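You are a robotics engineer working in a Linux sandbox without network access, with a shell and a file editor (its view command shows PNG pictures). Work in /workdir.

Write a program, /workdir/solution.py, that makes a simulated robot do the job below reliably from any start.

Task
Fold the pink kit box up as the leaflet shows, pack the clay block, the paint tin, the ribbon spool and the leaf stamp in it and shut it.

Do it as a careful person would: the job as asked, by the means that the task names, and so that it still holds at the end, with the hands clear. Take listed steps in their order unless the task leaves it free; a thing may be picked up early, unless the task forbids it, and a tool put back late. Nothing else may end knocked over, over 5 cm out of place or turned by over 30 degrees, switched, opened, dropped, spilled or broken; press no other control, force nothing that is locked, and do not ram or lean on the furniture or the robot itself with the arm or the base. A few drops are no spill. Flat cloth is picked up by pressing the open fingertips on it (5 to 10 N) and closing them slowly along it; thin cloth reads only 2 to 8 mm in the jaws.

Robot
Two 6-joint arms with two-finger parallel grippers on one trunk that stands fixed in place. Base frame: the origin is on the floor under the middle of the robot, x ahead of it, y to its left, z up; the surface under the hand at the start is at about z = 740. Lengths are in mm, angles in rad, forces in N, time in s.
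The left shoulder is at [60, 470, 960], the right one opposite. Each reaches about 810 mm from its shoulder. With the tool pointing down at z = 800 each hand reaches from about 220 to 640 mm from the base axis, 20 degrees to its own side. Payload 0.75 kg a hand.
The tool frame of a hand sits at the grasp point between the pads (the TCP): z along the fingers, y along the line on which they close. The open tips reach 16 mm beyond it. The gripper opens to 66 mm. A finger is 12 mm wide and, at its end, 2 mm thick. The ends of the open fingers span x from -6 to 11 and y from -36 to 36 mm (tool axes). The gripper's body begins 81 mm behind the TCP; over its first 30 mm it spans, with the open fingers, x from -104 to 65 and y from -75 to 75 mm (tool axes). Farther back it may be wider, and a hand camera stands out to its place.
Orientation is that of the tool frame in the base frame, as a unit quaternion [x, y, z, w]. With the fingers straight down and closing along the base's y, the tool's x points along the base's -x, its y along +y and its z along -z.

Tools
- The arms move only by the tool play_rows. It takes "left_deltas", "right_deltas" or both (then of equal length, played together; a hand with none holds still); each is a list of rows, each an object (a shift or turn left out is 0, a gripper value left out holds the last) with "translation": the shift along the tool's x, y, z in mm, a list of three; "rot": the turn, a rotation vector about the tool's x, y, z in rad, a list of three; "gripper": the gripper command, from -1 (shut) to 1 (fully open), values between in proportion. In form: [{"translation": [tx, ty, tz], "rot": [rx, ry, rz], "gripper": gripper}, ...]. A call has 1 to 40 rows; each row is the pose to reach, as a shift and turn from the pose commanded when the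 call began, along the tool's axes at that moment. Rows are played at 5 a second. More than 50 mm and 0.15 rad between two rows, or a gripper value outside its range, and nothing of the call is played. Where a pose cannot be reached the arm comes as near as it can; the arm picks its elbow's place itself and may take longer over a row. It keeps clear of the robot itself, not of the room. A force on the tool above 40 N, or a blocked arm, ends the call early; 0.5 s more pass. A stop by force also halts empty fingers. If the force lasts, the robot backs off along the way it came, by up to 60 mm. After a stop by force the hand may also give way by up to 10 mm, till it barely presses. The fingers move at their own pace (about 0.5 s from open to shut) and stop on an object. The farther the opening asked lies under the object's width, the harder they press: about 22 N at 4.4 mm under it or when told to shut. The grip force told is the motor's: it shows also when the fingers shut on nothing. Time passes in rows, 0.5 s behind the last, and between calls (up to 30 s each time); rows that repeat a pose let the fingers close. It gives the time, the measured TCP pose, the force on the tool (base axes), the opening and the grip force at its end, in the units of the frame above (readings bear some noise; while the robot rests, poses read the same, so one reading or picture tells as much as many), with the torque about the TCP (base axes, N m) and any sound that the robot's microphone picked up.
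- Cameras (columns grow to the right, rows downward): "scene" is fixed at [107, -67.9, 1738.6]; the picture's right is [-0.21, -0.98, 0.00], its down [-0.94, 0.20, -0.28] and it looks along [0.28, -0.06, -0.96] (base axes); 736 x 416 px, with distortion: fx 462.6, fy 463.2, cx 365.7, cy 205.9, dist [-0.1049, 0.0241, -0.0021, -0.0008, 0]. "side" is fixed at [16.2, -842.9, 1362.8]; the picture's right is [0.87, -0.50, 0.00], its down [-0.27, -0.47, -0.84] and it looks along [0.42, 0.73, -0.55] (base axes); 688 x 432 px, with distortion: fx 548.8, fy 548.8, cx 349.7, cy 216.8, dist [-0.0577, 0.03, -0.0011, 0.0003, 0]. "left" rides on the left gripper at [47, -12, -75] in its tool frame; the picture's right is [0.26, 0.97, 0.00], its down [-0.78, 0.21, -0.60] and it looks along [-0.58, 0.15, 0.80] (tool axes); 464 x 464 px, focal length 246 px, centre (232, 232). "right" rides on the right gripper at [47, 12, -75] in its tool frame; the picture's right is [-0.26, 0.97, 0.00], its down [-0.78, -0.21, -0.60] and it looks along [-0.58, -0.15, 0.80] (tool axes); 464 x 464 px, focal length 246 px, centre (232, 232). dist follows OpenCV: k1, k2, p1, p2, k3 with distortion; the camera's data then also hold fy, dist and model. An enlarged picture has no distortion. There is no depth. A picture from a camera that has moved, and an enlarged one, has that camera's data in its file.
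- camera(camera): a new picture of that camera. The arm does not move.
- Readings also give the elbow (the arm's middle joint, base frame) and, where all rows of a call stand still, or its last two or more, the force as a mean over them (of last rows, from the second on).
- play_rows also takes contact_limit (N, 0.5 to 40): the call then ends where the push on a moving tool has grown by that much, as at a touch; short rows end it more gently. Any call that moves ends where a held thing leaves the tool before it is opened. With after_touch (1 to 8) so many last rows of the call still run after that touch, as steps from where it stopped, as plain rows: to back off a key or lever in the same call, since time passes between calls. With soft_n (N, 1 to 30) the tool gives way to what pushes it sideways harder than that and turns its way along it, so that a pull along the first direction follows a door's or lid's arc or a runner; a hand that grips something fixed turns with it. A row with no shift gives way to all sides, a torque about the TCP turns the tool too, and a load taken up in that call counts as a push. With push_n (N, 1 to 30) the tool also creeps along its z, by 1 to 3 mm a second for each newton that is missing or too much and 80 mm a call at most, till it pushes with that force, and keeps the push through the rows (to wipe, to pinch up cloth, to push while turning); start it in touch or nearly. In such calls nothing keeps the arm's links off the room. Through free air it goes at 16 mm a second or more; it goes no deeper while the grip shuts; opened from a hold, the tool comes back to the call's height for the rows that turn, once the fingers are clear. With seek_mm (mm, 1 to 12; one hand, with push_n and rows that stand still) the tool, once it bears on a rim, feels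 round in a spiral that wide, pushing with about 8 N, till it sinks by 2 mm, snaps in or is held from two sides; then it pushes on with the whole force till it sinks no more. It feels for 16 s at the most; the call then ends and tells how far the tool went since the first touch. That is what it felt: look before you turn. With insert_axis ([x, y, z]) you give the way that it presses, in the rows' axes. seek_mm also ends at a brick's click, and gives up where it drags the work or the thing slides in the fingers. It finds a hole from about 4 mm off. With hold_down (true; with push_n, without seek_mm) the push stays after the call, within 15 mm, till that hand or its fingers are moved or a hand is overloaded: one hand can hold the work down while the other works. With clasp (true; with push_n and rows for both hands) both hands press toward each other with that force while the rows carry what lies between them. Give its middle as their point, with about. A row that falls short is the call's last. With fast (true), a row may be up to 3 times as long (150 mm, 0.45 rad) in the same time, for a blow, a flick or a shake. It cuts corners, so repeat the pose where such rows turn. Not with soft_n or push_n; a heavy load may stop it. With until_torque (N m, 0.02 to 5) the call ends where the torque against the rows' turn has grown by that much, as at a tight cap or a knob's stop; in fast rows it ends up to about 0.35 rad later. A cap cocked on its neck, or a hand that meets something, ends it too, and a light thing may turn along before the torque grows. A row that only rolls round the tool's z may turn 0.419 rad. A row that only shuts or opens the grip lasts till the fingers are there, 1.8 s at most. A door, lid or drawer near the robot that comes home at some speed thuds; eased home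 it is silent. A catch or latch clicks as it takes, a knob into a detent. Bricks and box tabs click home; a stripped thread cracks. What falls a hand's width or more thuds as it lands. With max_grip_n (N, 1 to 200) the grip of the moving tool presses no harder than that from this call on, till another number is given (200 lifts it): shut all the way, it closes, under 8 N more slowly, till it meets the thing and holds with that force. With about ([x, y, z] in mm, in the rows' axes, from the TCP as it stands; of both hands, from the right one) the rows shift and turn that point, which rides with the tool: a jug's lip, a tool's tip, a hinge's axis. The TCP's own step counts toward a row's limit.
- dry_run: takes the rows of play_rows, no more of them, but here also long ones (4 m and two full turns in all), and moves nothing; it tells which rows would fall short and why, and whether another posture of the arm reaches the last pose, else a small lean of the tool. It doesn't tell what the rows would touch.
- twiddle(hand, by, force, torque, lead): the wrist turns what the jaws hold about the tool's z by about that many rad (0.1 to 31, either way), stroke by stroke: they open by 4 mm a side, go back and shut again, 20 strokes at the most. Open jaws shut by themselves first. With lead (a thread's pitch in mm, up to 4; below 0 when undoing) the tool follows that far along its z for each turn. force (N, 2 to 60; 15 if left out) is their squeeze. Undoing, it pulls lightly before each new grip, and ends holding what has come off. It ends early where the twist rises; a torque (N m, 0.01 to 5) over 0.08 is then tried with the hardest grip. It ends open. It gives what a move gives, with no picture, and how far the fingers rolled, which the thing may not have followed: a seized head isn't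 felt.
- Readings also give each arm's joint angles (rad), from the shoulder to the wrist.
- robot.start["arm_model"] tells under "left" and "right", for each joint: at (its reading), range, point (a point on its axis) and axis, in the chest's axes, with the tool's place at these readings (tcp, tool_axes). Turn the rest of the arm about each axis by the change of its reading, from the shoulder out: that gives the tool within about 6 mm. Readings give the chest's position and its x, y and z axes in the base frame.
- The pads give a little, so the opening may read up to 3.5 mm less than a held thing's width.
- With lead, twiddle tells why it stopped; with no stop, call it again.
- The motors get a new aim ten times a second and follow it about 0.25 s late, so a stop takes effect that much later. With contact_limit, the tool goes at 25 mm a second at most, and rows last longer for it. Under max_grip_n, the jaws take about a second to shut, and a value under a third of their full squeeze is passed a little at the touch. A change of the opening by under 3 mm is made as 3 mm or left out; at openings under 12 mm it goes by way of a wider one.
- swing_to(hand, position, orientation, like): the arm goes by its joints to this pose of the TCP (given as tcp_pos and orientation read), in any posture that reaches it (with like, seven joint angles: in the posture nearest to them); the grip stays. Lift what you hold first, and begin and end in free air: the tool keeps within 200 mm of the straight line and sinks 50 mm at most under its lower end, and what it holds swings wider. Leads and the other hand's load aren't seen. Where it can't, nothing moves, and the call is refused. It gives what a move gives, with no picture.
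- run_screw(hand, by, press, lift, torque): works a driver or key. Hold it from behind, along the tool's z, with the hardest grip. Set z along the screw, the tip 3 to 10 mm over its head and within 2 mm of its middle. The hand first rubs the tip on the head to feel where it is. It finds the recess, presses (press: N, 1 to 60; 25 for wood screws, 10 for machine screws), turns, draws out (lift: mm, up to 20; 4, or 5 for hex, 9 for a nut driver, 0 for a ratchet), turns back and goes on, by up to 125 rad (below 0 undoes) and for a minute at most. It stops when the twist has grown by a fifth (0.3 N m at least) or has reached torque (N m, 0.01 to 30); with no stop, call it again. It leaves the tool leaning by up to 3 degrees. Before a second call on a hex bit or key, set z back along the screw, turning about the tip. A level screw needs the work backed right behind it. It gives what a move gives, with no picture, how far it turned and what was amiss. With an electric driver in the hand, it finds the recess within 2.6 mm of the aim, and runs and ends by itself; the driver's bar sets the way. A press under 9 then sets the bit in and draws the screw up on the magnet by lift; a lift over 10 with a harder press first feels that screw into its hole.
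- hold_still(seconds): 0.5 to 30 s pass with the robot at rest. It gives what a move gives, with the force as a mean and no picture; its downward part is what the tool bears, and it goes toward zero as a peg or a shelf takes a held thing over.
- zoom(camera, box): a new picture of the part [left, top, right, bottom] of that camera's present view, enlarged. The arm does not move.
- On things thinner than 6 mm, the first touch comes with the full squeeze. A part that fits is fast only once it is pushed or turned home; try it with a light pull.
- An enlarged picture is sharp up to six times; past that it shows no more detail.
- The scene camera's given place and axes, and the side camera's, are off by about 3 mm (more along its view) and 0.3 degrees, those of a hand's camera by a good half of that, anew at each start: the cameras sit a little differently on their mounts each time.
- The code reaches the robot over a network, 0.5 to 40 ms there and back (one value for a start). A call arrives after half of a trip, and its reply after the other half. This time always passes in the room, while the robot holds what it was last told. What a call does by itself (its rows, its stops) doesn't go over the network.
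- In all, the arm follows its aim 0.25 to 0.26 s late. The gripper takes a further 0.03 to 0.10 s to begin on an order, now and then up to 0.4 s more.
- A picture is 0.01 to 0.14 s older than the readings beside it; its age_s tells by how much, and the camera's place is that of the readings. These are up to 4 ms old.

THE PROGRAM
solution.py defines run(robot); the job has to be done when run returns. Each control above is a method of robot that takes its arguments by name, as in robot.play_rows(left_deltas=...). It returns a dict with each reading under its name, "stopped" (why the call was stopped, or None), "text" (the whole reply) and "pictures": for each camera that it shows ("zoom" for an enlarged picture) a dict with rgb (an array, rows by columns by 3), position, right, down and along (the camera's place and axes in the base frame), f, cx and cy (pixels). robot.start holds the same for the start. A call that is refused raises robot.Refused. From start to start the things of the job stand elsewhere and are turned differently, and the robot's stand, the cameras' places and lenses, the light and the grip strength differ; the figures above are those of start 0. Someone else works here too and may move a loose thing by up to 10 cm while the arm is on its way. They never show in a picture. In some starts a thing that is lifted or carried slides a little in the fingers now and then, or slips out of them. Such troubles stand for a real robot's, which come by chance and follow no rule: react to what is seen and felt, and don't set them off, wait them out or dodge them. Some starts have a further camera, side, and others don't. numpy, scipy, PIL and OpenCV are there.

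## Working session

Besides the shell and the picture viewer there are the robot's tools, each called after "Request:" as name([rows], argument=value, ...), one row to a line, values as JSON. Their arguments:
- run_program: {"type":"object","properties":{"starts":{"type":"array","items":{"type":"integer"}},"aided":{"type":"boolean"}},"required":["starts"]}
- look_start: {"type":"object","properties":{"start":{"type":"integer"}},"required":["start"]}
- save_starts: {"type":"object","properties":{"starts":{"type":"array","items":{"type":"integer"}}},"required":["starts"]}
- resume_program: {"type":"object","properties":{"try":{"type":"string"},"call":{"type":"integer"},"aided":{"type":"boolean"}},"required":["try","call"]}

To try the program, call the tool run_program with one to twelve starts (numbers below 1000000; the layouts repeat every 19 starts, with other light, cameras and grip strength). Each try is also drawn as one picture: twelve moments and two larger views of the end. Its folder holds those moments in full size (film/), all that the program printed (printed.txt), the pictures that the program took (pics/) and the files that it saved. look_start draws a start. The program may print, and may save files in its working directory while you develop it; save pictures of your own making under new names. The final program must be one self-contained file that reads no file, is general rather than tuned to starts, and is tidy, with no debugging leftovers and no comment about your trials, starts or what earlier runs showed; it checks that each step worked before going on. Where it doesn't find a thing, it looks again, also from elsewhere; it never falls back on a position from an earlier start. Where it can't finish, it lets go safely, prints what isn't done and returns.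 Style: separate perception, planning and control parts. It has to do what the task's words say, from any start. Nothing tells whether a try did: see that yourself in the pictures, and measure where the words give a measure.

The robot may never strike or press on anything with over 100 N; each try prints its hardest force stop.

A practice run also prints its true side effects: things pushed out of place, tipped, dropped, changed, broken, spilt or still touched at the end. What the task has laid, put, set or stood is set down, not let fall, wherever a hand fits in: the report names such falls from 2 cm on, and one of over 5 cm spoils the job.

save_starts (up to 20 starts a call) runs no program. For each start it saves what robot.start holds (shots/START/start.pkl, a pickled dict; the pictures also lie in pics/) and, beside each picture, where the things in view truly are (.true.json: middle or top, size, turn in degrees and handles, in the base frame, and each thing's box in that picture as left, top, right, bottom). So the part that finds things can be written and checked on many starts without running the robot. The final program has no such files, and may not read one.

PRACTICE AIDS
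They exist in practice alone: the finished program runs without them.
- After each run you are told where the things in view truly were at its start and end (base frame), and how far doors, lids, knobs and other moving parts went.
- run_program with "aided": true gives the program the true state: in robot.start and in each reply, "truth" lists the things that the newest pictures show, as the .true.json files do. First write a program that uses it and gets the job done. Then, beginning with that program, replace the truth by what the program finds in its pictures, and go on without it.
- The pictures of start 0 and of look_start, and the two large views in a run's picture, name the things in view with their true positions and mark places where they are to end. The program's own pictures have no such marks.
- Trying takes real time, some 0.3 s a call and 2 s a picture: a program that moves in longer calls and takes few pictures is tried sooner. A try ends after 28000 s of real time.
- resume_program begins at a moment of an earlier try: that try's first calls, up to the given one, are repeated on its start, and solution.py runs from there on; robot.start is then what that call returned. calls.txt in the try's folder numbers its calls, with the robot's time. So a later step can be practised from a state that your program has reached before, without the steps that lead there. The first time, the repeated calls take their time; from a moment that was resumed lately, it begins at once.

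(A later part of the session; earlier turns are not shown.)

```bash
cd /workdir && ls && wc -l src/*.py && cat dev.py && cat solution.py
```

```text
__pycache__
ctl.py
dev.py
exp.py
kin.py
lib0.py
pics
runs
sheet.py
shots
solution.py
src
start0
tmp
  272 src/1_geometry.py
  183 src/2_vision.py
  177 src/3_belief.py
  214 src/4_control.py
  326 src/5_planning.py
  251 src/6_job.py
 1423 total
"""development harness: runs stages of the job from src/, with checkpoints and comparisons with the truth"""
import glob,pickle,copy,os,sys,time,traceback,types
M=types.ModuleType('job'); sys.modules['job']=M
exec(compile(''.join(open(f).read() for f in sorted(glob.glob('/workdir/src/[1-9]*.py'))),'ALL','exec'),M.__dict__)
globals().update({k:v for k,v in M.__dict__.items() if not k.startswith('__')})
np.set_printoptions(precision=1,suppress=True,linewidth=220)
TN={'side-':'left side','side+':'right side','front ear-':'left front ear','front ear+':'right front ear','back ear-':'left back ear','back ear+':'right back ear','front':'front wall','top':'wall top','inner':'inner wall','back':'back wall','lid':'lid','wing-':'left lid wing','wing+':'right lid wing','flap':'lid flap'}
class Proxy:
    def __init__(s,r,n=0): s.r=r; s.n=n; s.start=r.start; s.Refused=r.Refused; s.truth={}; s.time=0; s.note(r.start); s.log=open('log.txt','a')
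    def note(s,rep):
        for t in rep.get('truth') or []: s.truth[t['name']]=t
        s.time=rep.get('time',s.time); s.last=rep
    def __getattr__(s,k):
        def f(*a,**kw):
            s.n+=1; rep=getattr(s.r,k)(*a,**kw); s.note(rep)
            for l in rep.get('text','').split('\n'):
                if 'sound' in l.lower() or 'click' in l.lower(): print('   [%d] %s'%(s.n,l[:110]))
            return rep
        return f
def L(*a): print(*a,file=open('log.txt','a'))
def st(p): return np.array([p@ALONG,p@ACROSS])
def tr(r,k): return r.truth.get('pink kit box '+TN.get(k,'-'),{}).get('now',np.nan)
def state(job,tag=''):
    r=job.rig.robot; b=job.box; t=r.truth.get('pink kit box'); e=''
    if t: e='err %s'%np.r_[b.origin[:2]-t['centre'][:2],(b.yaw+90-t['yaw']+180)%360-180]
    print(tag,'#%d t=%.0f'%(r.n,r.time),'box',st(b.origin),'%.1f'%b.yaw,e,' '.join('%s=%.0f/%.0f'%(k.replace(' ear','E'),a,tr(r,k)) for k,a in b.angles.items() if abs(a)>1 or abs(tr(r,k))>2))
def save(job,name):
    r=job.rig.robot; job.rig.robot=None; pickle.dump((job,r.n),open(f'ck_{name}.pkl','wb')); job.rig.robot=r
def load(robot,path):
    job,n=pickle.load(open(path,'rb')); job.rig.robot=Proxy(robot,n); return job
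def hook():
    obs=M.Belief.observe
    def observe(s,shot):
        f=obs(s,shot); L('look',shot.camera,f.matched,round(f.share,2),f.values[:3],np.degrees(f.values[3:6]),f.values[6:]); 
        if not f.good: print('  poor fit',shot.camera,f.matched,round(f.share,2))
        return f
    M.Belief.observe=observe
    play=M.Rig.play
    def p(s,paths,**k):
        try: play(s,paths,**k)
        finally: L('#%d'%s.robot.n,*['%s n=%d tip %s z%.1f miss %s gap %.1f'%(h,len(r),st(s.arms[h].tip),s.arms[h].tip[2]-740,s.arms[h].tip-s.arms[h].goal.tip,s.arms[h].gap) for h,r in paths.items()],' '.join('%s=%.0f'%(k.replace(' ear','E'),tr(s.robot,k)) for k in TN if abs(tr(s.robot,k))>2))
    M.Rig.play=p
    bp=M.best_pair
    def b(f,s):
        L('plans',len(f),len(s)); r=bp(f,s); L('pair',*[(x.hand,getattr(x.ways,'keywords',None)) for x in r]); return r
    M.best_pair=b
    bt=M.best_transfer
    def t(arms,thing,targets,room):
        r=bt(arms,thing,targets,room); print('  transfer',thing.name,st(thing.foot),'->',st(r[2].foot),r[0].hand,tuple(r[1]),'%.0f'%(r[2].yaw-thing.yaw)); return r
    M.best_transfer=t
    ft=M.find_thing
    def f(v,name,*a):
        r=ft(v,name,*a); L('thing',name,st(r[0].foot),r[0].yaw,'%.2f'%r[1]); return r
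    M.find_thing=f
hook()
def stages(robot,names,ck=None):
    job=load(robot,ck) if ck else M.Job(Proxy(robot))
    try:
        for n in names:
            t0=time.process_time(); (getattr(job,n.split(':')[0])(*n.split(':')[1:]) if isinstance(n,str) else n(job)); n=n.replace(':','') if isinstance(n,str) else n.__name__
            state(job,n+' cpu%.0f'%(time.process_time()-t0)); save(job,n)
    except Exception: print(traceback.format_exc()[-700:]); state(job,'FAILED')
    return job
def why(job,strokes,subject,room):
    for s in strokes:
        ways=s.ways(subject); k=getattr(s.ways,'keywords',{})
        try: rows=[Row(job.arms[s.hand].joints(w.tip,w.R),w.gap,NO_FORCE) for w in ways]
        except Trouble: continue
        q=np.array([r.q for r in rows]); sl=np.minimum(q-JOINT_LOW,JOINT_HIGH-q); i,j=np.unravel_index(sl.argmin(),sl.shape)
        c,r=job.arms[s.hand].spheres(rows); f=FINGERS
        parts=dict(chest=np.maximum(c[...,0]-CHEST,c[...,2]-880)-15-r,wall=WALL-8-c@ALONG-r,fing=room.for_fingers.query(c[:,:f])[0]-r[:,:f],body=room.for_body.query(c[:,f:])[0]-r[:,f:]-6,table=c[:,f:,2]-740-r[:,f:]-6)
        print(s.hand,{a:b for a,b in k.items() if a not in('size','name','last')},'slack %.2f way%d q%d'%(sl.min(),i,j+1),' '.join('%s %.0f@%d,%d'%(n,p.min(),*np.unravel_index(p.argmin(),p.shape)) for n,p in parts.items() if p.min()<20))
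def trace(job,names,chunk=1):
    """from now on strokes run in short calls and are logged"""
    r=job.rig.robot; stroke=M.Rig.stroke.__wrapped__ if hasattr(M.Rig.stroke,'__wrapped__') else M.Rig.stroke; play=M.Rig.play; ctx={}
    def s(rig,hand,ways,holder):
        ctx.update(hand=hand,holder=holder,box=job.box,c0=np.array(r.truth['pink kit box']['centre']),h0=rig.arms[holder].tip,y0=r.truth['pink kit box']['yaw'])
        def p(rig,paths,**k):
            for i in range(0,len(paths[hand]),chunk):
                play(rig,{h:x[i:i+chunk] for h,x in paths.items()},**k); A=rig.arms[hand]; b=ctx['box']; t=r.truth['pink kit box']
                L('T cmd',b.local(A.goal.tip),'push',A.goal.push@b.R,'miss',(A.tip-A.goal.tip)@b.R,'gap %.0f/%.0f'%(A.aim.gap,A.gap),' '.join('%.1f'%tr(r,n) for n in names),'H',(rig.arms[holder].tip-ctx['h0'])@b.R,'box',(t['centre']-ctx['c0'])@b.R,'%.0f'%(t['yaw']-ctx['y0']),'F %.0f %.0f'%tuple(np.linalg.norm(r.last[h+'_wrist_force']) for h in (hand,holder)))
                if ctx.get('joints') or getattr(M,'JOINTS',0): L('J q',np.round(1000*A.q).astype(int),'err',np.round(1000*(A.q-A.aim.q)).astype(int),'load',np.round(1000*(A.loaded-A.aim.q)).astype(int),'lead',np.round(1000*A.lead).astype(int),'F',np.array(r.last[hand+'_wrist_force'])@b.R)
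        M.Rig.play=p
        try: stroke(rig,hand,ways,holder)
        finally: M.Rig.play=play
    s.__wrapped__=stroke; M.Rig.stroke=s
def untrace(job): M.Rig.stroke=M.Rig.stroke.__wrapped__
exec(open('/workdir/dev.py').read())
def t(job): trace(job,['side+'],1); M.JOINTS=1
def run(robot):
    stages(robot,[t,'raise_side:+'],'/workdir/runs/030_start5/ck_raise_side-.pkl')
```

```bash
cd /workdir && cat src/5_planning.py
```

```text
# ======================================================================== planning

HOME = {"left": Way(np.array([330.0, 290.0, 910.0]), tool_axes(heading(90)), OPEN),
        "right": Way(np.array([260.0, -380.0, 980.0]), tool_axes(heading(90)), OPEN)}
FINGERS = 2 * len(FINGER_BALLS)
NOTHING = np.zeros((0, 3))
BEST_SCORE = 24

# One way of doing a step: ways(subject) gives the hand's path for the box or thing as last seen.
Stroke = namedtuple("Stroke", "hand ways cost")
Plan = namedtuple("Plan", "score stroke spheres")


class Room:
    """What a hand must keep clear of. Its fingers may come up to what is touchable."""

    def __init__(self, solid, touchable=NOTHING):
        far = [[0.0, 0.0, 0.0]]
        self.for_fingers = cKDTree(np.vstack([solid, far]))
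        self.for_body = cKDTree(np.vstack([solid, touchable, far]))

    def headroom(self, tips):
        """How far a thing that is held at these points stays above what lies below it."""
        points = self.for_body.data
        below = np.where(cdist(tips[:, :2], points[:, :2]) < 42, points[:, 2], TABLE_Z)
        return np.min(tips[:, 2] - below.max(1)) - 14

    def clearance(self, centres, radii):
        """How far the spheres of some postures stay outside the margins, at the least."""
        fingers, body = centres[:, :FINGERS], centres[:, FINGERS:]
        chest = np.maximum(centres[..., 0] - CHEST, centres[..., 2] - 860)
        return min(np.min(np.minimum(chest - 15, WALL - 8 - centres @ ALONG) - radii),
                   np.min(self.for_fingers.query(fingers)[0] - radii[:, :FINGERS]),
                   np.min(np.minimum(self.for_body.query(body)[0], body[..., 2] - TABLE_Z) - radii[:, FINGERS:]) - 6)


def standing(cloud):
    return cloud[cloud[:, 2] > TABLE_Z + 7]


def apart(one, other):
    """How far two arms' spheres stay outside their margin."""
    (a, a_radii), (b, b_radii) = one, other
    return np.min(cdist(a.reshape(-1, 3), b.reshape(-1, 3)) - a_radii.reshape(-1, 1) - b_radii.ravel()) - 15


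def feasible(arms, strokes, subject, room):
    """The strokes that can be reached and keep clear, best first."""
    plans = []
    for stroke in strokes:
        ways = stroke.ways(subject)
        ways = ways[:-1:1 + len(ways) // 14] + ways[-1:]
        if not all(comfortable(inverse(stroke.hand, way.tip - way.R @ TIP, way.R)) for way in ways):
            continue
        try:
            rows = [Row(arms[stroke.hand].joints(way.tip, way.R), way.gap, NO_FORCE) for way in ways]
        except Trouble:
            continue
        q = np.array([row.q for row in rows])
        slack = min(np.min(q - JOINT_LOW), np.min(JOINT_HIGH - q))
        spheres = arms[stroke.hand].spheres(rows)
        clearance = room.clearance(*spheres)
        if slack > 0 and clearance > 0:
            plans.append(Plan(min(clearance, 12) + 40 * min(slack, 0.3) - stroke.cost, stroke, spheres))
    return sorted(plans, key=lambda plan: -plan.score)


def best_pair(firsts, seconds):
    """The best two plans, for different hands, that keep clear of each other."""
    best, best_score = None, -np.inf
    for first, second in itertools.product(firsts[:30], seconds[:400]):
        if first.stroke.hand != second.stroke.hand and first.score + second.score + 15 > best_score:
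            gap = apart(first.spheres, second.spheres)
            score = first.score + second.score + min(gap, 30) / 2
            if gap > 0 and score > best_score:
                best, best_score = (first.stroke, second.stroke), score
    if best is None:
        raise Trouble("the two hands find no room for this step")
    return best


def route(arm, goal, room, other, laden=False):
    """Rows that take a hand to a goal through free air, or None."""
    start, others = arm.goal._replace(push=NO_FORCE), other.spheres([other.aim])

    def least(rows):
        spheres = arm.spheres(rows)
        lowest = np.min(spheres[0][..., 2] - spheres[1]) - TABLE_Z
        tips = spheres[0][:, [0, FINGERS // 2]].mean(1)
        return min(room.clearance(*spheres), apart(spheres, others), room.headroom(tips) if laden else lowest - 10)

    last = Row(arm.joints(goal.tip, goal.R), goal.gap, NO_FORCE)
    needed = min(5, least([arm.aim]) - 1, least([last]) - 1)
    home = arm.joints(HOME[arm.hand].tip, HOME[arm.hand].R)
    for stops, rise in itertools.product(([], [home]), (0, 15, 30, 50, 80, 120)):
        top = max(min(start.tip[2], goal.tip[2]) + rise, 0)
        try:
            up, down = (way._replace(tip=way.tip + max(top - way.tip[2], 0) * UP) for way in (start, goal))
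            rows, descent = arm.line([up]), arm.line([goal], down)
            for q in stops + [arm.joints(down.tip, down.R)]:
                rows += arm.sweep(rows[-1].q, q, goal.gap)
        except Trouble:
            continue
        if least(rows + descent) >= needed:
            return rows + descent
    return None


# ---- strokes on the box. A crease that was bent by some angle springs back about half way.

HOLD_FORCE, EDGE_FORCE, PLANT_FORCE = 21.0, 14.0, 6.0
LEANS = (0, 10, -10, 20, -20, 30, -30)


def spring_back(bent):
    return 0.53 * max(bent - 7, 0)


def crease_moment(length, bent):
    """What a crease takes on its first bending, in N mm. It gives way at about 20 degrees."""
    return length * np.interp(bent, (0, 20, 30, 60, 90, 130, 175), (0, 2.4, 2.25, 1.5, 1.25, 1.9, 2.7))


def swing(out, inward, degrees):
    return np.cos(np.radians(degrees)) * out + np.sin(np.radians(degrees)) * inward


def by_pad(pad, closing, R, gap, push=NO_FORCE, step=ROW_SHIFT):
    """The way that brings the tip of the finger behind `closing` to a point."""
    jaw = R[:, 1] * np.sign(R[:, 1] @ closing)
    return Way(pad + jaw * gap / 2, R, gap, push, step)


def press_ways(box, spot, closing, pitch, lean, flip):
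    """Shut fingers come down on a spot of the flat card and press."""
    R = tool_axes(box.R @ heading(closing), pitch, lean, flip)
    tip = box.at(*spot, CARD + 6 * abs(R[2, 0]))
    return [Way(tip + 62 * UP, R, 0), Way(tip + 8 * UP, R, 0, step=20), Way(tip, R, 0, -HOLD_FORCE * UP, 5)]


def presses(hands, spots):
    """All the ways of pressing on one of the spots, which are (u, v, cost)."""
    tilts = ((0, 0), (15, 0), (30, 0), (0, 20), (0, -20), (25, 20), (25, -20), (40, 0))
    return [Stroke(hand, partial(press_ways, spot=spot, closing=closing, pitch=pitch, lean=lean, flip=flip),
                   cost + pitch / 10 + abs(lean) / 6)
            for hand, (*spot, cost), closing, (pitch, lean), flip
            in itertools.product(hands, spots, range(0, 360, 45), tilts, (1, -1))]


def holding_spots(panel, lifted, us, vs):
    """Spots on a panel to hold it against a lift and a push at the point `lifted` beyond its edge.

    A spot costs the more, the easier the panel would tip up or turn about it.
    """
    edges = np.array([PANELS[panel].outline.min(0), PANELS[panel].outline.max(0)])
    beside = (edges[0] < lifted) & (lifted < edges[1])
    leverage = {spot: np.min(np.abs(edges - spot) / np.abs(edges - lifted)) for spot in itertools.product(us, vs)}
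    return [(*spot, 40 * max(0.35 - share, 0) + np.abs(np.subtract(spot, lifted)) @ beside / 6)
            for spot, share in leverage.items() if share > 0.2]


def raise_ways(box, name, size, last, along, lean, twist, flip, gap=26):
    """One finger gets under a flat panel and bends it over to the angle `last`.

    The fingertip stands on the table with one corner against the card's edge. It leans so that
    this corner lifts the edge, and turns so that its other corner goes under the card.
    size is the panel's width out of the hinge, the hinge's length, and the finger's lever.
    """
    (hinge, out, up), (width, length, lever) = box.crease(name), size
    hinge, angle = hinge + along * np.cross(up, out), box.angles[name]

    def way(radial, height, pitch, lean=0.0, yaw=0.0, push=NO_FORCE, step=6, gap=OPEN):
        R = turn(up, -yaw * twist) @ tool_axes(-out, pitch, lean, flip)
        pad = hinge + (radial + 6 * abs(R[:, 0] @ out)) * out + (height - CARD / 2 + 6 * abs(R[2, 0])) * up
        return by_pad(pad, -out, R, gap, push, step)

    if angle < 45:
        edge, planted = -EDGE_FORCE * out, -PLANT_FORCE * up
        ways = [way(width + 7, 66, 4, 0, 6), way(width + 7, 8, 4, 0, 6, step=20), way(width + 6, 0, 4, 0, 6, planted),
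                way(width, 0, 4, 0, 6, edge + planted, 3), way(width, 0, 4, 0, 6, edge + planted * 0.7)._replace(feel=(-out,))]
        ways += [way(width, 0, 4, lean * twist, 6, edge + planted * 0.7) for lean in (5, 10, 15)]
        ways += [way(width - pitch / 10, 0, pitch, 15 * twist, yaw, edge * 0.9 + planted * 0.7)
                 for pitch, yaw in ((7, -1), (12, -8), (18, -8), (24, -8), (30, -8))]
        radius = min(width, 88)
        for bent in steps(4, 32 if width < 60 else 44, 4):
            radial, height = width - radius + radius * np.cos(np.radians(bent)), radius * np.sin(np.radians(bent))
            lift = max(crease_moment(length, bent * radius / width) - 11 * height, 0) / radial
            ways.append(way(radial - 3.5, height - 4, 30, 15 * twist, -8, lift * up - 11 * out))
    else:
        ways = [way(width + 6, 66, 4, lean), way(width + 6, 24, 22, lean, step=20)]
    first = 40
    for bent in np.r_[first, steps(first, last, 8)]:
        point = swing(out, up, bent) * (lever + np.interp(bent, (first, 62), (4, 0))) + swing(out, up, bent - 90) * CARD / 2
        push = swing(out, up, max(bent, 62) + 90) * crease_moment(length, bent) / lever
        settled = np.interp(bent, (first, 75), (0, 1)) if angle < 45 else 1
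        ways.append(way(point @ out, point @ up + CARD / 2, np.interp(bent, (first, 90), (30, 12)),
                        15 * twist + settled * (lean - 15 * twist), -8 * (1 - settled), push,
                        gap=np.interp(bent, (first, 90), (OPEN, gap))))
    ways[-1] = ways[-1]._replace(firm=(unit(push),))
    for bent in steps(last, min(spring_back(last) - 15, 50), 22):
        point = swing(out, up, bent) * lever
        ways.append(way(point @ out + 2, point @ up + 3, 10, lean, step=20, gap=max(gap, 40)))
    clear = max(width * np.cos(np.radians(spring_back(last))) + 10, point @ out + 2)
    return ways + [way(clear, 30, 4, lean, step=20), way(clear, width + 18, 4, lean, step=25)]


def ear_ways(box, name, last, along, lean, flip):
    """The fingers take an ear from above, `along` from its hinge, and turn it in to the angle `last`."""
    hinge, out, inward = box.crease(name)
    rise = np.cross(out, inward) * np.sign(np.cross(out, inward) @ UP)

    def way(bent, gap, lift=0.0, step=8):
        y = flip * swing(out, inward, bent + 90)
        z = swing(-rise, swing(out, inward, bent), lean)
        return Way(hinge + along * swing(out, inward, bent) + (lift - 9) * rise, np.column_stack([np.cross(y, z), y, z]),
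                   gap, step=step)

    first, rest = box.angles[name], spring_back(last)
    return ([way(first, 28, 55), way(first, 28, step=15), way(first, 0), way(first, 0)]
            + [way(bent, 0) for bent in np.r_[steps(first, last, 7), last, steps(last, rest, 14)]]
            + [way(rest, 26), way(rest, 26), way(rest, 26, 55, 20)])


def roll_ways(box, along, lean, flip):
    """The inner finger rolls the front wall's top over the ears, the outer one backs the wall, and both squeeze."""
    pivot, lever, wall = np.array([87.0, 50.0]), 35, 91.5 + CARD / 2

    def way(u, z, pitch, gap, push=(0, 0), step=6):
        R = tool_axes(-box.u, pitch, lean, flip)
        return by_pad(box.at(u, along, z), box.u, R, gap, push[0] * box.u + push[1] * UP, step)

    edge = box.local(box.outlines()["inner"]).mean(0) * 2 - box.local(box.outlines()["top"]).mean(0)
    start = max(edge[0] + 16, 110)
    ways = [way(start, edge[2] + 20, 20, 30), way(start, min(edge[2] - 18, 78), 20, 30, step=20),
            way(100, 82, 20, 30, (-3, 0), 8)]
    for rolled in steps(0, 165, 8):
        sin, cos = np.sin(np.radians(rolled)), np.cos(np.radians(rolled))
        u, z = pivot + lever * np.array([-sin, cos]) + 3.5 * np.array([cos, sin])
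        pitch = np.interp(rolled, (110, 165), (22, 4))
        gap = (wall + np.interp(rolled, (55, 85), (14, 0)) - u) / np.cos(np.radians(pitch))
        force = crease_moment(170, rolled / 2) / lever
        backed = np.interp(rolled, (80, 100), (0, 1))
        push = (-max(force * cos * (1 - backed), 3), -force * sin * np.interp(rolled, (120, 165), (1, 0)))
        ways.append(way(u, z, pitch, max(gap, 30) if rolled < 55 else gap, push))
    R, middle = tool_axes(-box.u, 0, lean, flip), box.at(88, along, 16)
    return ways + [Way(middle, R, 8, step=4), Way(middle, R, 0), Way(middle, R, 0), Way(middle, R, 40),
                   Way(middle + 55 * UP, R, 40, step=20)]


def variants(ways, alongs, leans=LEANS, hands=HANDS, **fixed):
    """All the ways of making a stroke, the later places along the hinge costing more."""
    return [Stroke(hand, partial(ways, along=along, lean=lean, flip=flip, **fixed), abs(lean) / 4 + rank)
            for hand, (rank, along), lean, flip in itertools.product(hands, enumerate(alongs), leans, (1, -1))]


def raisings(name, alongs, **fixed):
    return [stroke for twist in (1, -1)
            for stroke in variants(raise_ways, alongs, (0, 15 * twist), name=name, twist=twist, **fixed)]


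# ---- strokes on the things

HOVER, TAKING_SLACK, LEAVING_SLACK, SWEEP_MARGIN = 72.0, 22.0, 9.0, 16.0
Grip = namedtuple("Grip", "closing pitch lean flip")  # closing counts from the thing's length


def grip_width(thing, grip):
    return thing.kind.size[0 if grip.closing % 180 == 0 else 1]


def grip_ways(thing, grip, slack, rise):
    """Down around a thing, with the fingers `slack` wider than it."""
    R = tool_axes(heading(thing.yaw + grip.closing), *grip[1:])
    gap = min(OPEN, grip_width(thing, grip) + slack)
    tip = thing.foot + (4 + 6 * abs(R[2, 0]) + gap / 2 * abs(R[2, 1])) * UP
    return [Way(tip + rise * UP, R, gap), Way(tip + 24 * UP, R, gap, step=20), Way(tip, R, gap, step=8)]


def grips(thing):
    closings = range(0, 360, 30) if thing.kind.round else (90, 270) if thing.kind.size[0] > 56 else range(0, 360, 90)
    pitches = (0,) if thing.kind.round else (0, 8, -8)
    return [Grip(closing, pitch, lean, 1)
            for closing, pitch, lean in itertools.product(closings, pitches, LEANS + (38, -38))]


def grip_cost(thing, grip):
    return abs(grip.lean) / 4 + abs(grip.pitch) + (grip_width(thing, grip) > min(thing.kind.size[:2])) * 3


def best_transfer(arms, thing, targets, room):
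    """A stroke that takes the thing, its grip, and the target where the same grip sets it down.

    targets are pairs of the thing as it is to lie and the cost of that.
    """
    def stroke(hand, grip, slack, cost):
        return Stroke(hand, partial(grip_ways, grip=grip, slack=slack, rise=HOVER), cost)

    takes = feasible(arms, [stroke(hand, grip, TAKING_SLACK, grip_cost(thing, grip))
                            for hand in HANDS for grip in grips(thing)], thing, room)
    best, best_score = None, -np.inf
    for take in takes[:12]:
        grip = take.stroke.ways.keywords["grip"]
        for target, cost in sorted(targets, key=lambda pair: pair[1]):
            cost += abs((target.yaw - thing.yaw + 180) % 360 - 180) / 60
            if take.score + BEST_SCORE - cost > best_score + 1:
                for put in feasible(arms, [stroke(take.stroke.hand, grip, LEAVING_SLACK, cost)], target, room):
                    if take.score + put.score > best_score:
                        best, best_score = (take.stroke, grip, target), take.score + put.score
    if best is None:
        raise Trouble(f"no hand can take the {thing.name} to its place")
    return best


def parking_spots(thing, swept, others):
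    """Places on the table that are clear of the points that the box will sweep, and of other things."""
    radius = np.hypot(*thing.kind.size[:2]) / 2 if not thing.kind.round else thing.kind.size[0] / 2
    swept, others = cKDTree(swept[:, :2]), cKDTree(np.vstack([others, [[0, 0, 0]]])[:, :2])
    spots = []
    for along, across in itertools.product(np.arange(100, WALL - 60, 15), np.arange(TABLE_EDGE + 45, 640, 20)):
        foot = on_table(along, across)
        room = min(swept.query(foot[:2])[0] - SWEEP_MARGIN - 8, others.query(foot[:2])[0] - 22) - radius
        if room > 0:
            spots += [(thing._replace(foot=foot, yaw=thing.yaw + twist), np.linalg.norm(foot - thing.foot) / 25 - min(room, 15) / 5)
                      for twist in range(-90, 91, 30)]
    return spots
```

```bash
cd /workdir && cat src/6_job.py
```

```text
# ========================================================================= the job

def box_on_table(along, across, folds=None):
    return Box(*on_table(along, across)[:2], 45.0, folds)


def between(box, goal, part):
    twist = (goal.yaw - box.yaw + 180) % 360 - 180
    return box.moved(*(box.origin + part * (goal.origin - box.origin))[:2], box.yaw + part * twist)


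GAP_SLACK = 6
SIGN = {"+": 1, "-": -1}
SIDES_PLACE, FRONT_PLACE, BACK_PLACE = (192, 333), (224, 284), (390, 315)
TRAY = {"side+": 88, "side-": 88, "front ear+": 90, "front ear-": 90, "front": 90, "top": 90, "inner": 90}


class Job:
    def __init__(self, robot):
        self.belief = Belief()
        self.rig = Rig(robot, self.belief)
        self.arms = self.rig.arms
        self.things, self.leaflet = {}, NOTHING
        self.belief.reset("box", [*TABLE_MIDDLE[:2], 0], 100)
        self.box_known = False

    @property
    def box(self):
        return self.belief.box

    # ---- looking

    def look(self, camera):
        """Take a picture and learn from the box in it. Gives the view as corrected, and whether the box fitted."""
        shot = self.rig.shoot(camera)
        fit = self.belief.observe(shot) if self.box_known else None
        if camera == "scene" and not (fit and fit.good):
            found = find_box(self.belief.corrected(shot), self.box)
            self.belief.reset("box", [found.x, found.y, found.yaw], [8, 8, 3])
            fit = self.belief.observe(shot)
            self.box_known = fit.good
        return self.belief.corrected(shot), bool(fit and fit.good)

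    def note_things(self, view, names):
        """Find these things on the table, the clearest first."""
        found = sorted((find_thing(view, name, TABLE_MIDDLE, 400, TABLE_Z) for name in names), key=lambda f: -f[1])
        for name in names:
            self.things.pop(name, None)
        for thing, likeness in found:
            if likeness > 0.75 and all(np.linalg.norm(thing.foot - other.foot) > 30 for other in self.things.values()):
                self.things[thing.name] = thing

    def obstacles(self, without=None):
        return np.vstack([self.leaflet] + [thing.cloud() for name, thing in self.things.items() if name != without])

    def room(self, without=None):
        return Room(np.vstack([self.obstacles(without), standing(self.box.cloud())]))

    # ---- moving

    def travel(self, hand, goal, load=None):
        arm, other, room = self.arms[hand], self.arms[OTHER[hand]], self.room(without=load)
        target = arm.spheres([Row(arm.joints(goal.tip, goal.R), goal.gap, NO_FORCE)])
        rows = apart(target, other.spheres([other.aim])) > 0 and route(arm, goal, room, other, bool(load))
        if not rows and goal is not HOME[hand]:
            self.go_home(other.hand)
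            rows = route(arm, goal, room, other, bool(load))
        if not rows:
            raise Trouble(f"the {hand} hand finds no free way")
        self.rig.play({hand: rows})

    def go_home(self, *hands):
        for hand in hands:
            if np.linalg.norm(self.arms[hand].goal.tip - HOME[hand].tip) > 25:
                self.travel(hand, HOME[hand])

    def approach(self, *strokes):
        """Bring each hand to the start of its stroke."""
        goals = {stroke.hand: stroke.ways(self.box)[0] for stroke in strokes}
        for _ in range(2):
            for hand, goal in goals.items():
                if np.linalg.norm(self.arms[hand].goal.tip - goal.tip) > 1 or np.abs(self.arms[hand].goal.R - goal.R).max() > 0.02:
                    self.travel(hand, goal)

    # ---- the steps

    def survey(self):
        for hand in HANDS:
            self.rig.regain_track(hand)
        self.go_home(*HANDS)
        view, _ = self.look("scene")
        if not self.box_known:
            raise Trouble("the box is not to be seen")
        self.leaflet = find_leaflet(view)
        self.note_things(view, KINDS)

    def calibrate(self):
        """Each hand looks at the blank from several sides, which shows the faults of its readings."""
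        for hand in HANDS:
            box = self.box
            for facing in (-100, -35, 35, 100):
                strokes = []
                for spot, closing, pitch, lean in itertools.product(((130, 0), (60, 60), (60, -60), (0, -90)),
                                                                    (-15, 0, 15), (0, 20, -20), (0, 20, -20)):
                    R = tool_axes(heading(90 + facing + closing), pitch, lean)
                    way = Way(box.at(*spot, 120) + 45 * unit(R[:, 0] * [1, 1, 0]), R, OPEN)
                    strokes.append(Stroke(hand, lambda _, way=way: [way], (abs(pitch) + abs(lean - 10) + abs(closing)) / 8))
                for plan in feasible(self.arms, strokes, box, self.room())[:1]:
                    self.approach(plan.stroke)
                    self.look(hand)
            self.go_home(hand)

    def clear_the_way(self):
        """Set aside the things that lie where the box is going to be folded."""
        start, front = self.box, box_on_table(*SIDES_PLACE)
        tray = box_on_table(*BACK_PLACE, TRAY)
        clouds = [tray.cloud(), tray.moved(front.x, front.y, front.yaw).cloud(), front.cloud() + 12 * ALONG]
        clouds += [between(start, front, part).cloud() for part in np.linspace(0, 1, 6)]
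        swept = np.vstack(clouds)
        for _ in range(8):
            gaps = {name: cdist(thing.cloud()[:, :2], swept[:, :2]).min() for name, thing in self.things.items()}
            in_the_way = [name for name, gap in gaps.items() if gap < SWEEP_MARGIN]
            if not in_the_way:
                return
            name = min(in_the_way, key=lambda name: self.things[name].foot @ ACROSS)
            self.transfer(name, lambda thing: parking_spots(thing, swept, self.obstacles(without=name)))
            self.go_home(*HANDS)
            self.note_things(self.look("scene")[0], KINDS)
        raise Trouble("the things would not be got out of the way")

    def transfer(self, name, targets):
        """Take a thing and set it down on one of targets(thing). Says whether the hand got it there."""
        thing = self.things[name]
        take, grip, target = best_transfer(self.arms, thing, targets(thing), self.room(without=name))
        hand, arm = take.hand, self.arms[take.hand]
        self.travel(hand, take.ways(thing)[0])
        seen, likeness = find_thing(self.look(hand)[0], name, thing.foot, 25, thing.foot[2])
        twist = 0 if thing.kind.round else (seen.yaw - thing.yaw + 90) % 180 - 90
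        if likeness < 0.6 or abs(twist) > 12 or np.linalg.norm(seen.foot - thing.foot) > 18:
            return False
        self.things[name] = thing = seen._replace(yaw=thing.yaw + twist)
        ways = take.ways(thing)
        self.rig.move({hand: ways})
        self.rig.play({hand: [arm.aim._replace(gap=0)] * 4}, max_grip_n=thing.kind.grip)
        if abs(arm.gap - grip_width(thing, grip)) > GAP_SLACK:
            self.rig.move({hand: [ways[-1], ways[0]]})
            return False
        rise = 48 if target.foot[2] == TABLE_Z else HOVER
        down = grip_ways(target, grip, LEAVING_SLACK, rise)
        self.rig.move({hand: [ways[-1]._replace(tip=ways[-1].tip + 48 * UP, gap=0, step=15)]})
        self.travel(hand, down[0]._replace(gap=0), load=name)
        self.rig.move({hand: [way._replace(gap=0) for way in down[1:]] + [down[-1]._replace(gap=0, push=-2 * UP)]})
        self.rig.play({hand: [arm.aim._replace(gap=down[-1].gap)] * 3})
        self.things[name] = target
        self.rig.move({hand: [down[1]._replace(step=10), grip_ways(target, grip, LEAVING_SLACK, HOVER)[0]]}, max_grip_n=200)
        return True

    def slide_blank(self):
        self.slide(SIDES_PLACE, [(120, 60, 0), (70, 70, 0)], [(-30, -100, 0), (30, -100, 0)])

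    def slide_front(self):
        self.slide(FRONT_PLACE, [(45, 35, 0), (120, 40, 0), (160, 40, 0)], [(-50, -40, 0), (-110, -30, 0)])

    def slide(self, place, *spots):
        """The left and right hand press on spots of the flat card and slide it to a place."""
        for _ in range(4):
            box, goal = self.box, box_on_table(*place)
            twist = (goal.yaw - box.yaw + 180) % 360 - 180
            if np.linalg.norm(goal.origin - box.origin) < 8 and abs(twist) < 4:
                return

            def sliding(stroke):
                def ways(box):
                    ways = stroke.ways(box)
                    for part in np.linspace(0, 1, 3)[1:]:
                        ways.append(stroke.ways(between(box, goal, part))[-1])
                    return ways
                return stroke._replace(ways=ways)

            room = self.room()
            left, right = best_pair(*(feasible(self.arms, map(sliding, presses([hand], choice)), box, room)
                                      for hand, choice in zip(HANDS, spots)))
            self.approach(left, right)
            self.look("left")
            paths = {stroke.hand: stroke.ways(self.box) for stroke in (left, right)}
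            self.rig.move({hand: ways[:3] for hand, ways in paths.items()})
            count = max(np.linalg.norm(ways[-1].tip - ways[2].tip) for ways in paths.values()) // 12 + 2
            for hand, ways in paths.items():
                shift = ways[-1].tip - ways[2].tip
                drag = 0.4 * HOLD_FORCE * shift / max(np.linalg.norm(shift), 5)
                paths[hand] = [way._replace(push=way.push + drag, step=np.linalg.norm(shift) / count + 0.01,
                                            firm=(ALONG, ACROSS)) for way in ways[2:]]
            self.rig.move(paths)
            self.rig.press_home({hand: ways[-1] for hand, ways in paths.items()}, self.rig.move)
            self.expect(goal, 25)
            self.lift_off(*HANDS)
            self.go_home(*HANDS)
            self.look("scene")
        raise Trouble("the blank would not slide into place")

    def expect(self, box, spread):
        self.belief.reset("box", [box.x, box.y, box.yaw], [spread, spread, spread / 3])

    def lift_off(self, *hands):
        paths = {}
        for hand in hands:
            arm = self.arms[hand]
            there = arm.goal._replace(tip=arm.tip, push=NO_FORCE)
            paths[hand] = [there, there._replace(tip=there.tip + 62 * UP, step=20)]
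        self.rig.move(paths)

    def held_stroke(self, strokes, spots, folds):
        """One hand holds the card down while the other makes a stroke; folds is what should come of it."""
        before, after = self.box.cloud(), self.box.bent(folds).cloud()
        still = before[np.linalg.norm(after - before, axis=1) < 15]
        workers = feasible(self.arms, strokes, self.box, Room(self.obstacles(), still))
        hands = {OTHER[plan.stroke.hand] for plan in workers[:30]}
        holding_room = Room(np.vstack([self.obstacles(), standing(before), standing(after)]))
        worker, holder = best_pair(workers, feasible(self.arms, presses(hands, spots), self.box, holding_room))
        self.approach(holder, worker)
        self.look(worker.hand)
        self.rig.move({holder.hand: holder.ways(self.box)})
        self.rig.stroke(worker.hand, worker.ways(self.box), holder.hand)
        self.lift_off(holder.hand)
        self.belief.loosen("box", [4, 4, 2])
        for name, angle in folds.items():
            self.belief.reset(name, angle, 15)
        self.look(worker.hand)
        self.look("scene")

    def raise_side(self, mark):
        name, sign = "side" + mark, SIGN[mark]
        u = 40 if sign > 0 else 0
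        strokes = raisings(name, (-u * sign,), size=(48, 177, 38), last=130)
        spots = holding_spots("base", (u, 134 * sign), (-40, 0, 40), (-10 * sign, -25 * sign, -38 * sign))
        self.held_stroke(strokes, spots, {name: spring_back(130)})

    def fold_front_ear(self, mark):
        name, sign = "front ear" + mark, SIGN[mark]
        strokes = variants(ear_ways, (40,), LEANS[:5], name=name, last=138)
        self.held_stroke(strokes, [(u, -sign * v, 0) for u in (0, -30, -60) for v in (20, 50)],
                         {name: spring_back(138), "side" + mark: self.box.angles["side" + mark]})

    def raise_front(self):
        strokes = raisings("front", (0,), size=(101.5, 173, 38), last=92, gap=OPEN)
        self.held_stroke(strokes, holding_spots("base", (140, 0), (-35, -15, 5, 25), (-40, 0, 40)), {"front": 44, "top": 5, "inner": 5})

    def roll_front(self):
        self.held_stroke(variants(roll_ways, (0,)), [(u, 0, 0) for u in (-60, -30)],
                         TRAY)
```

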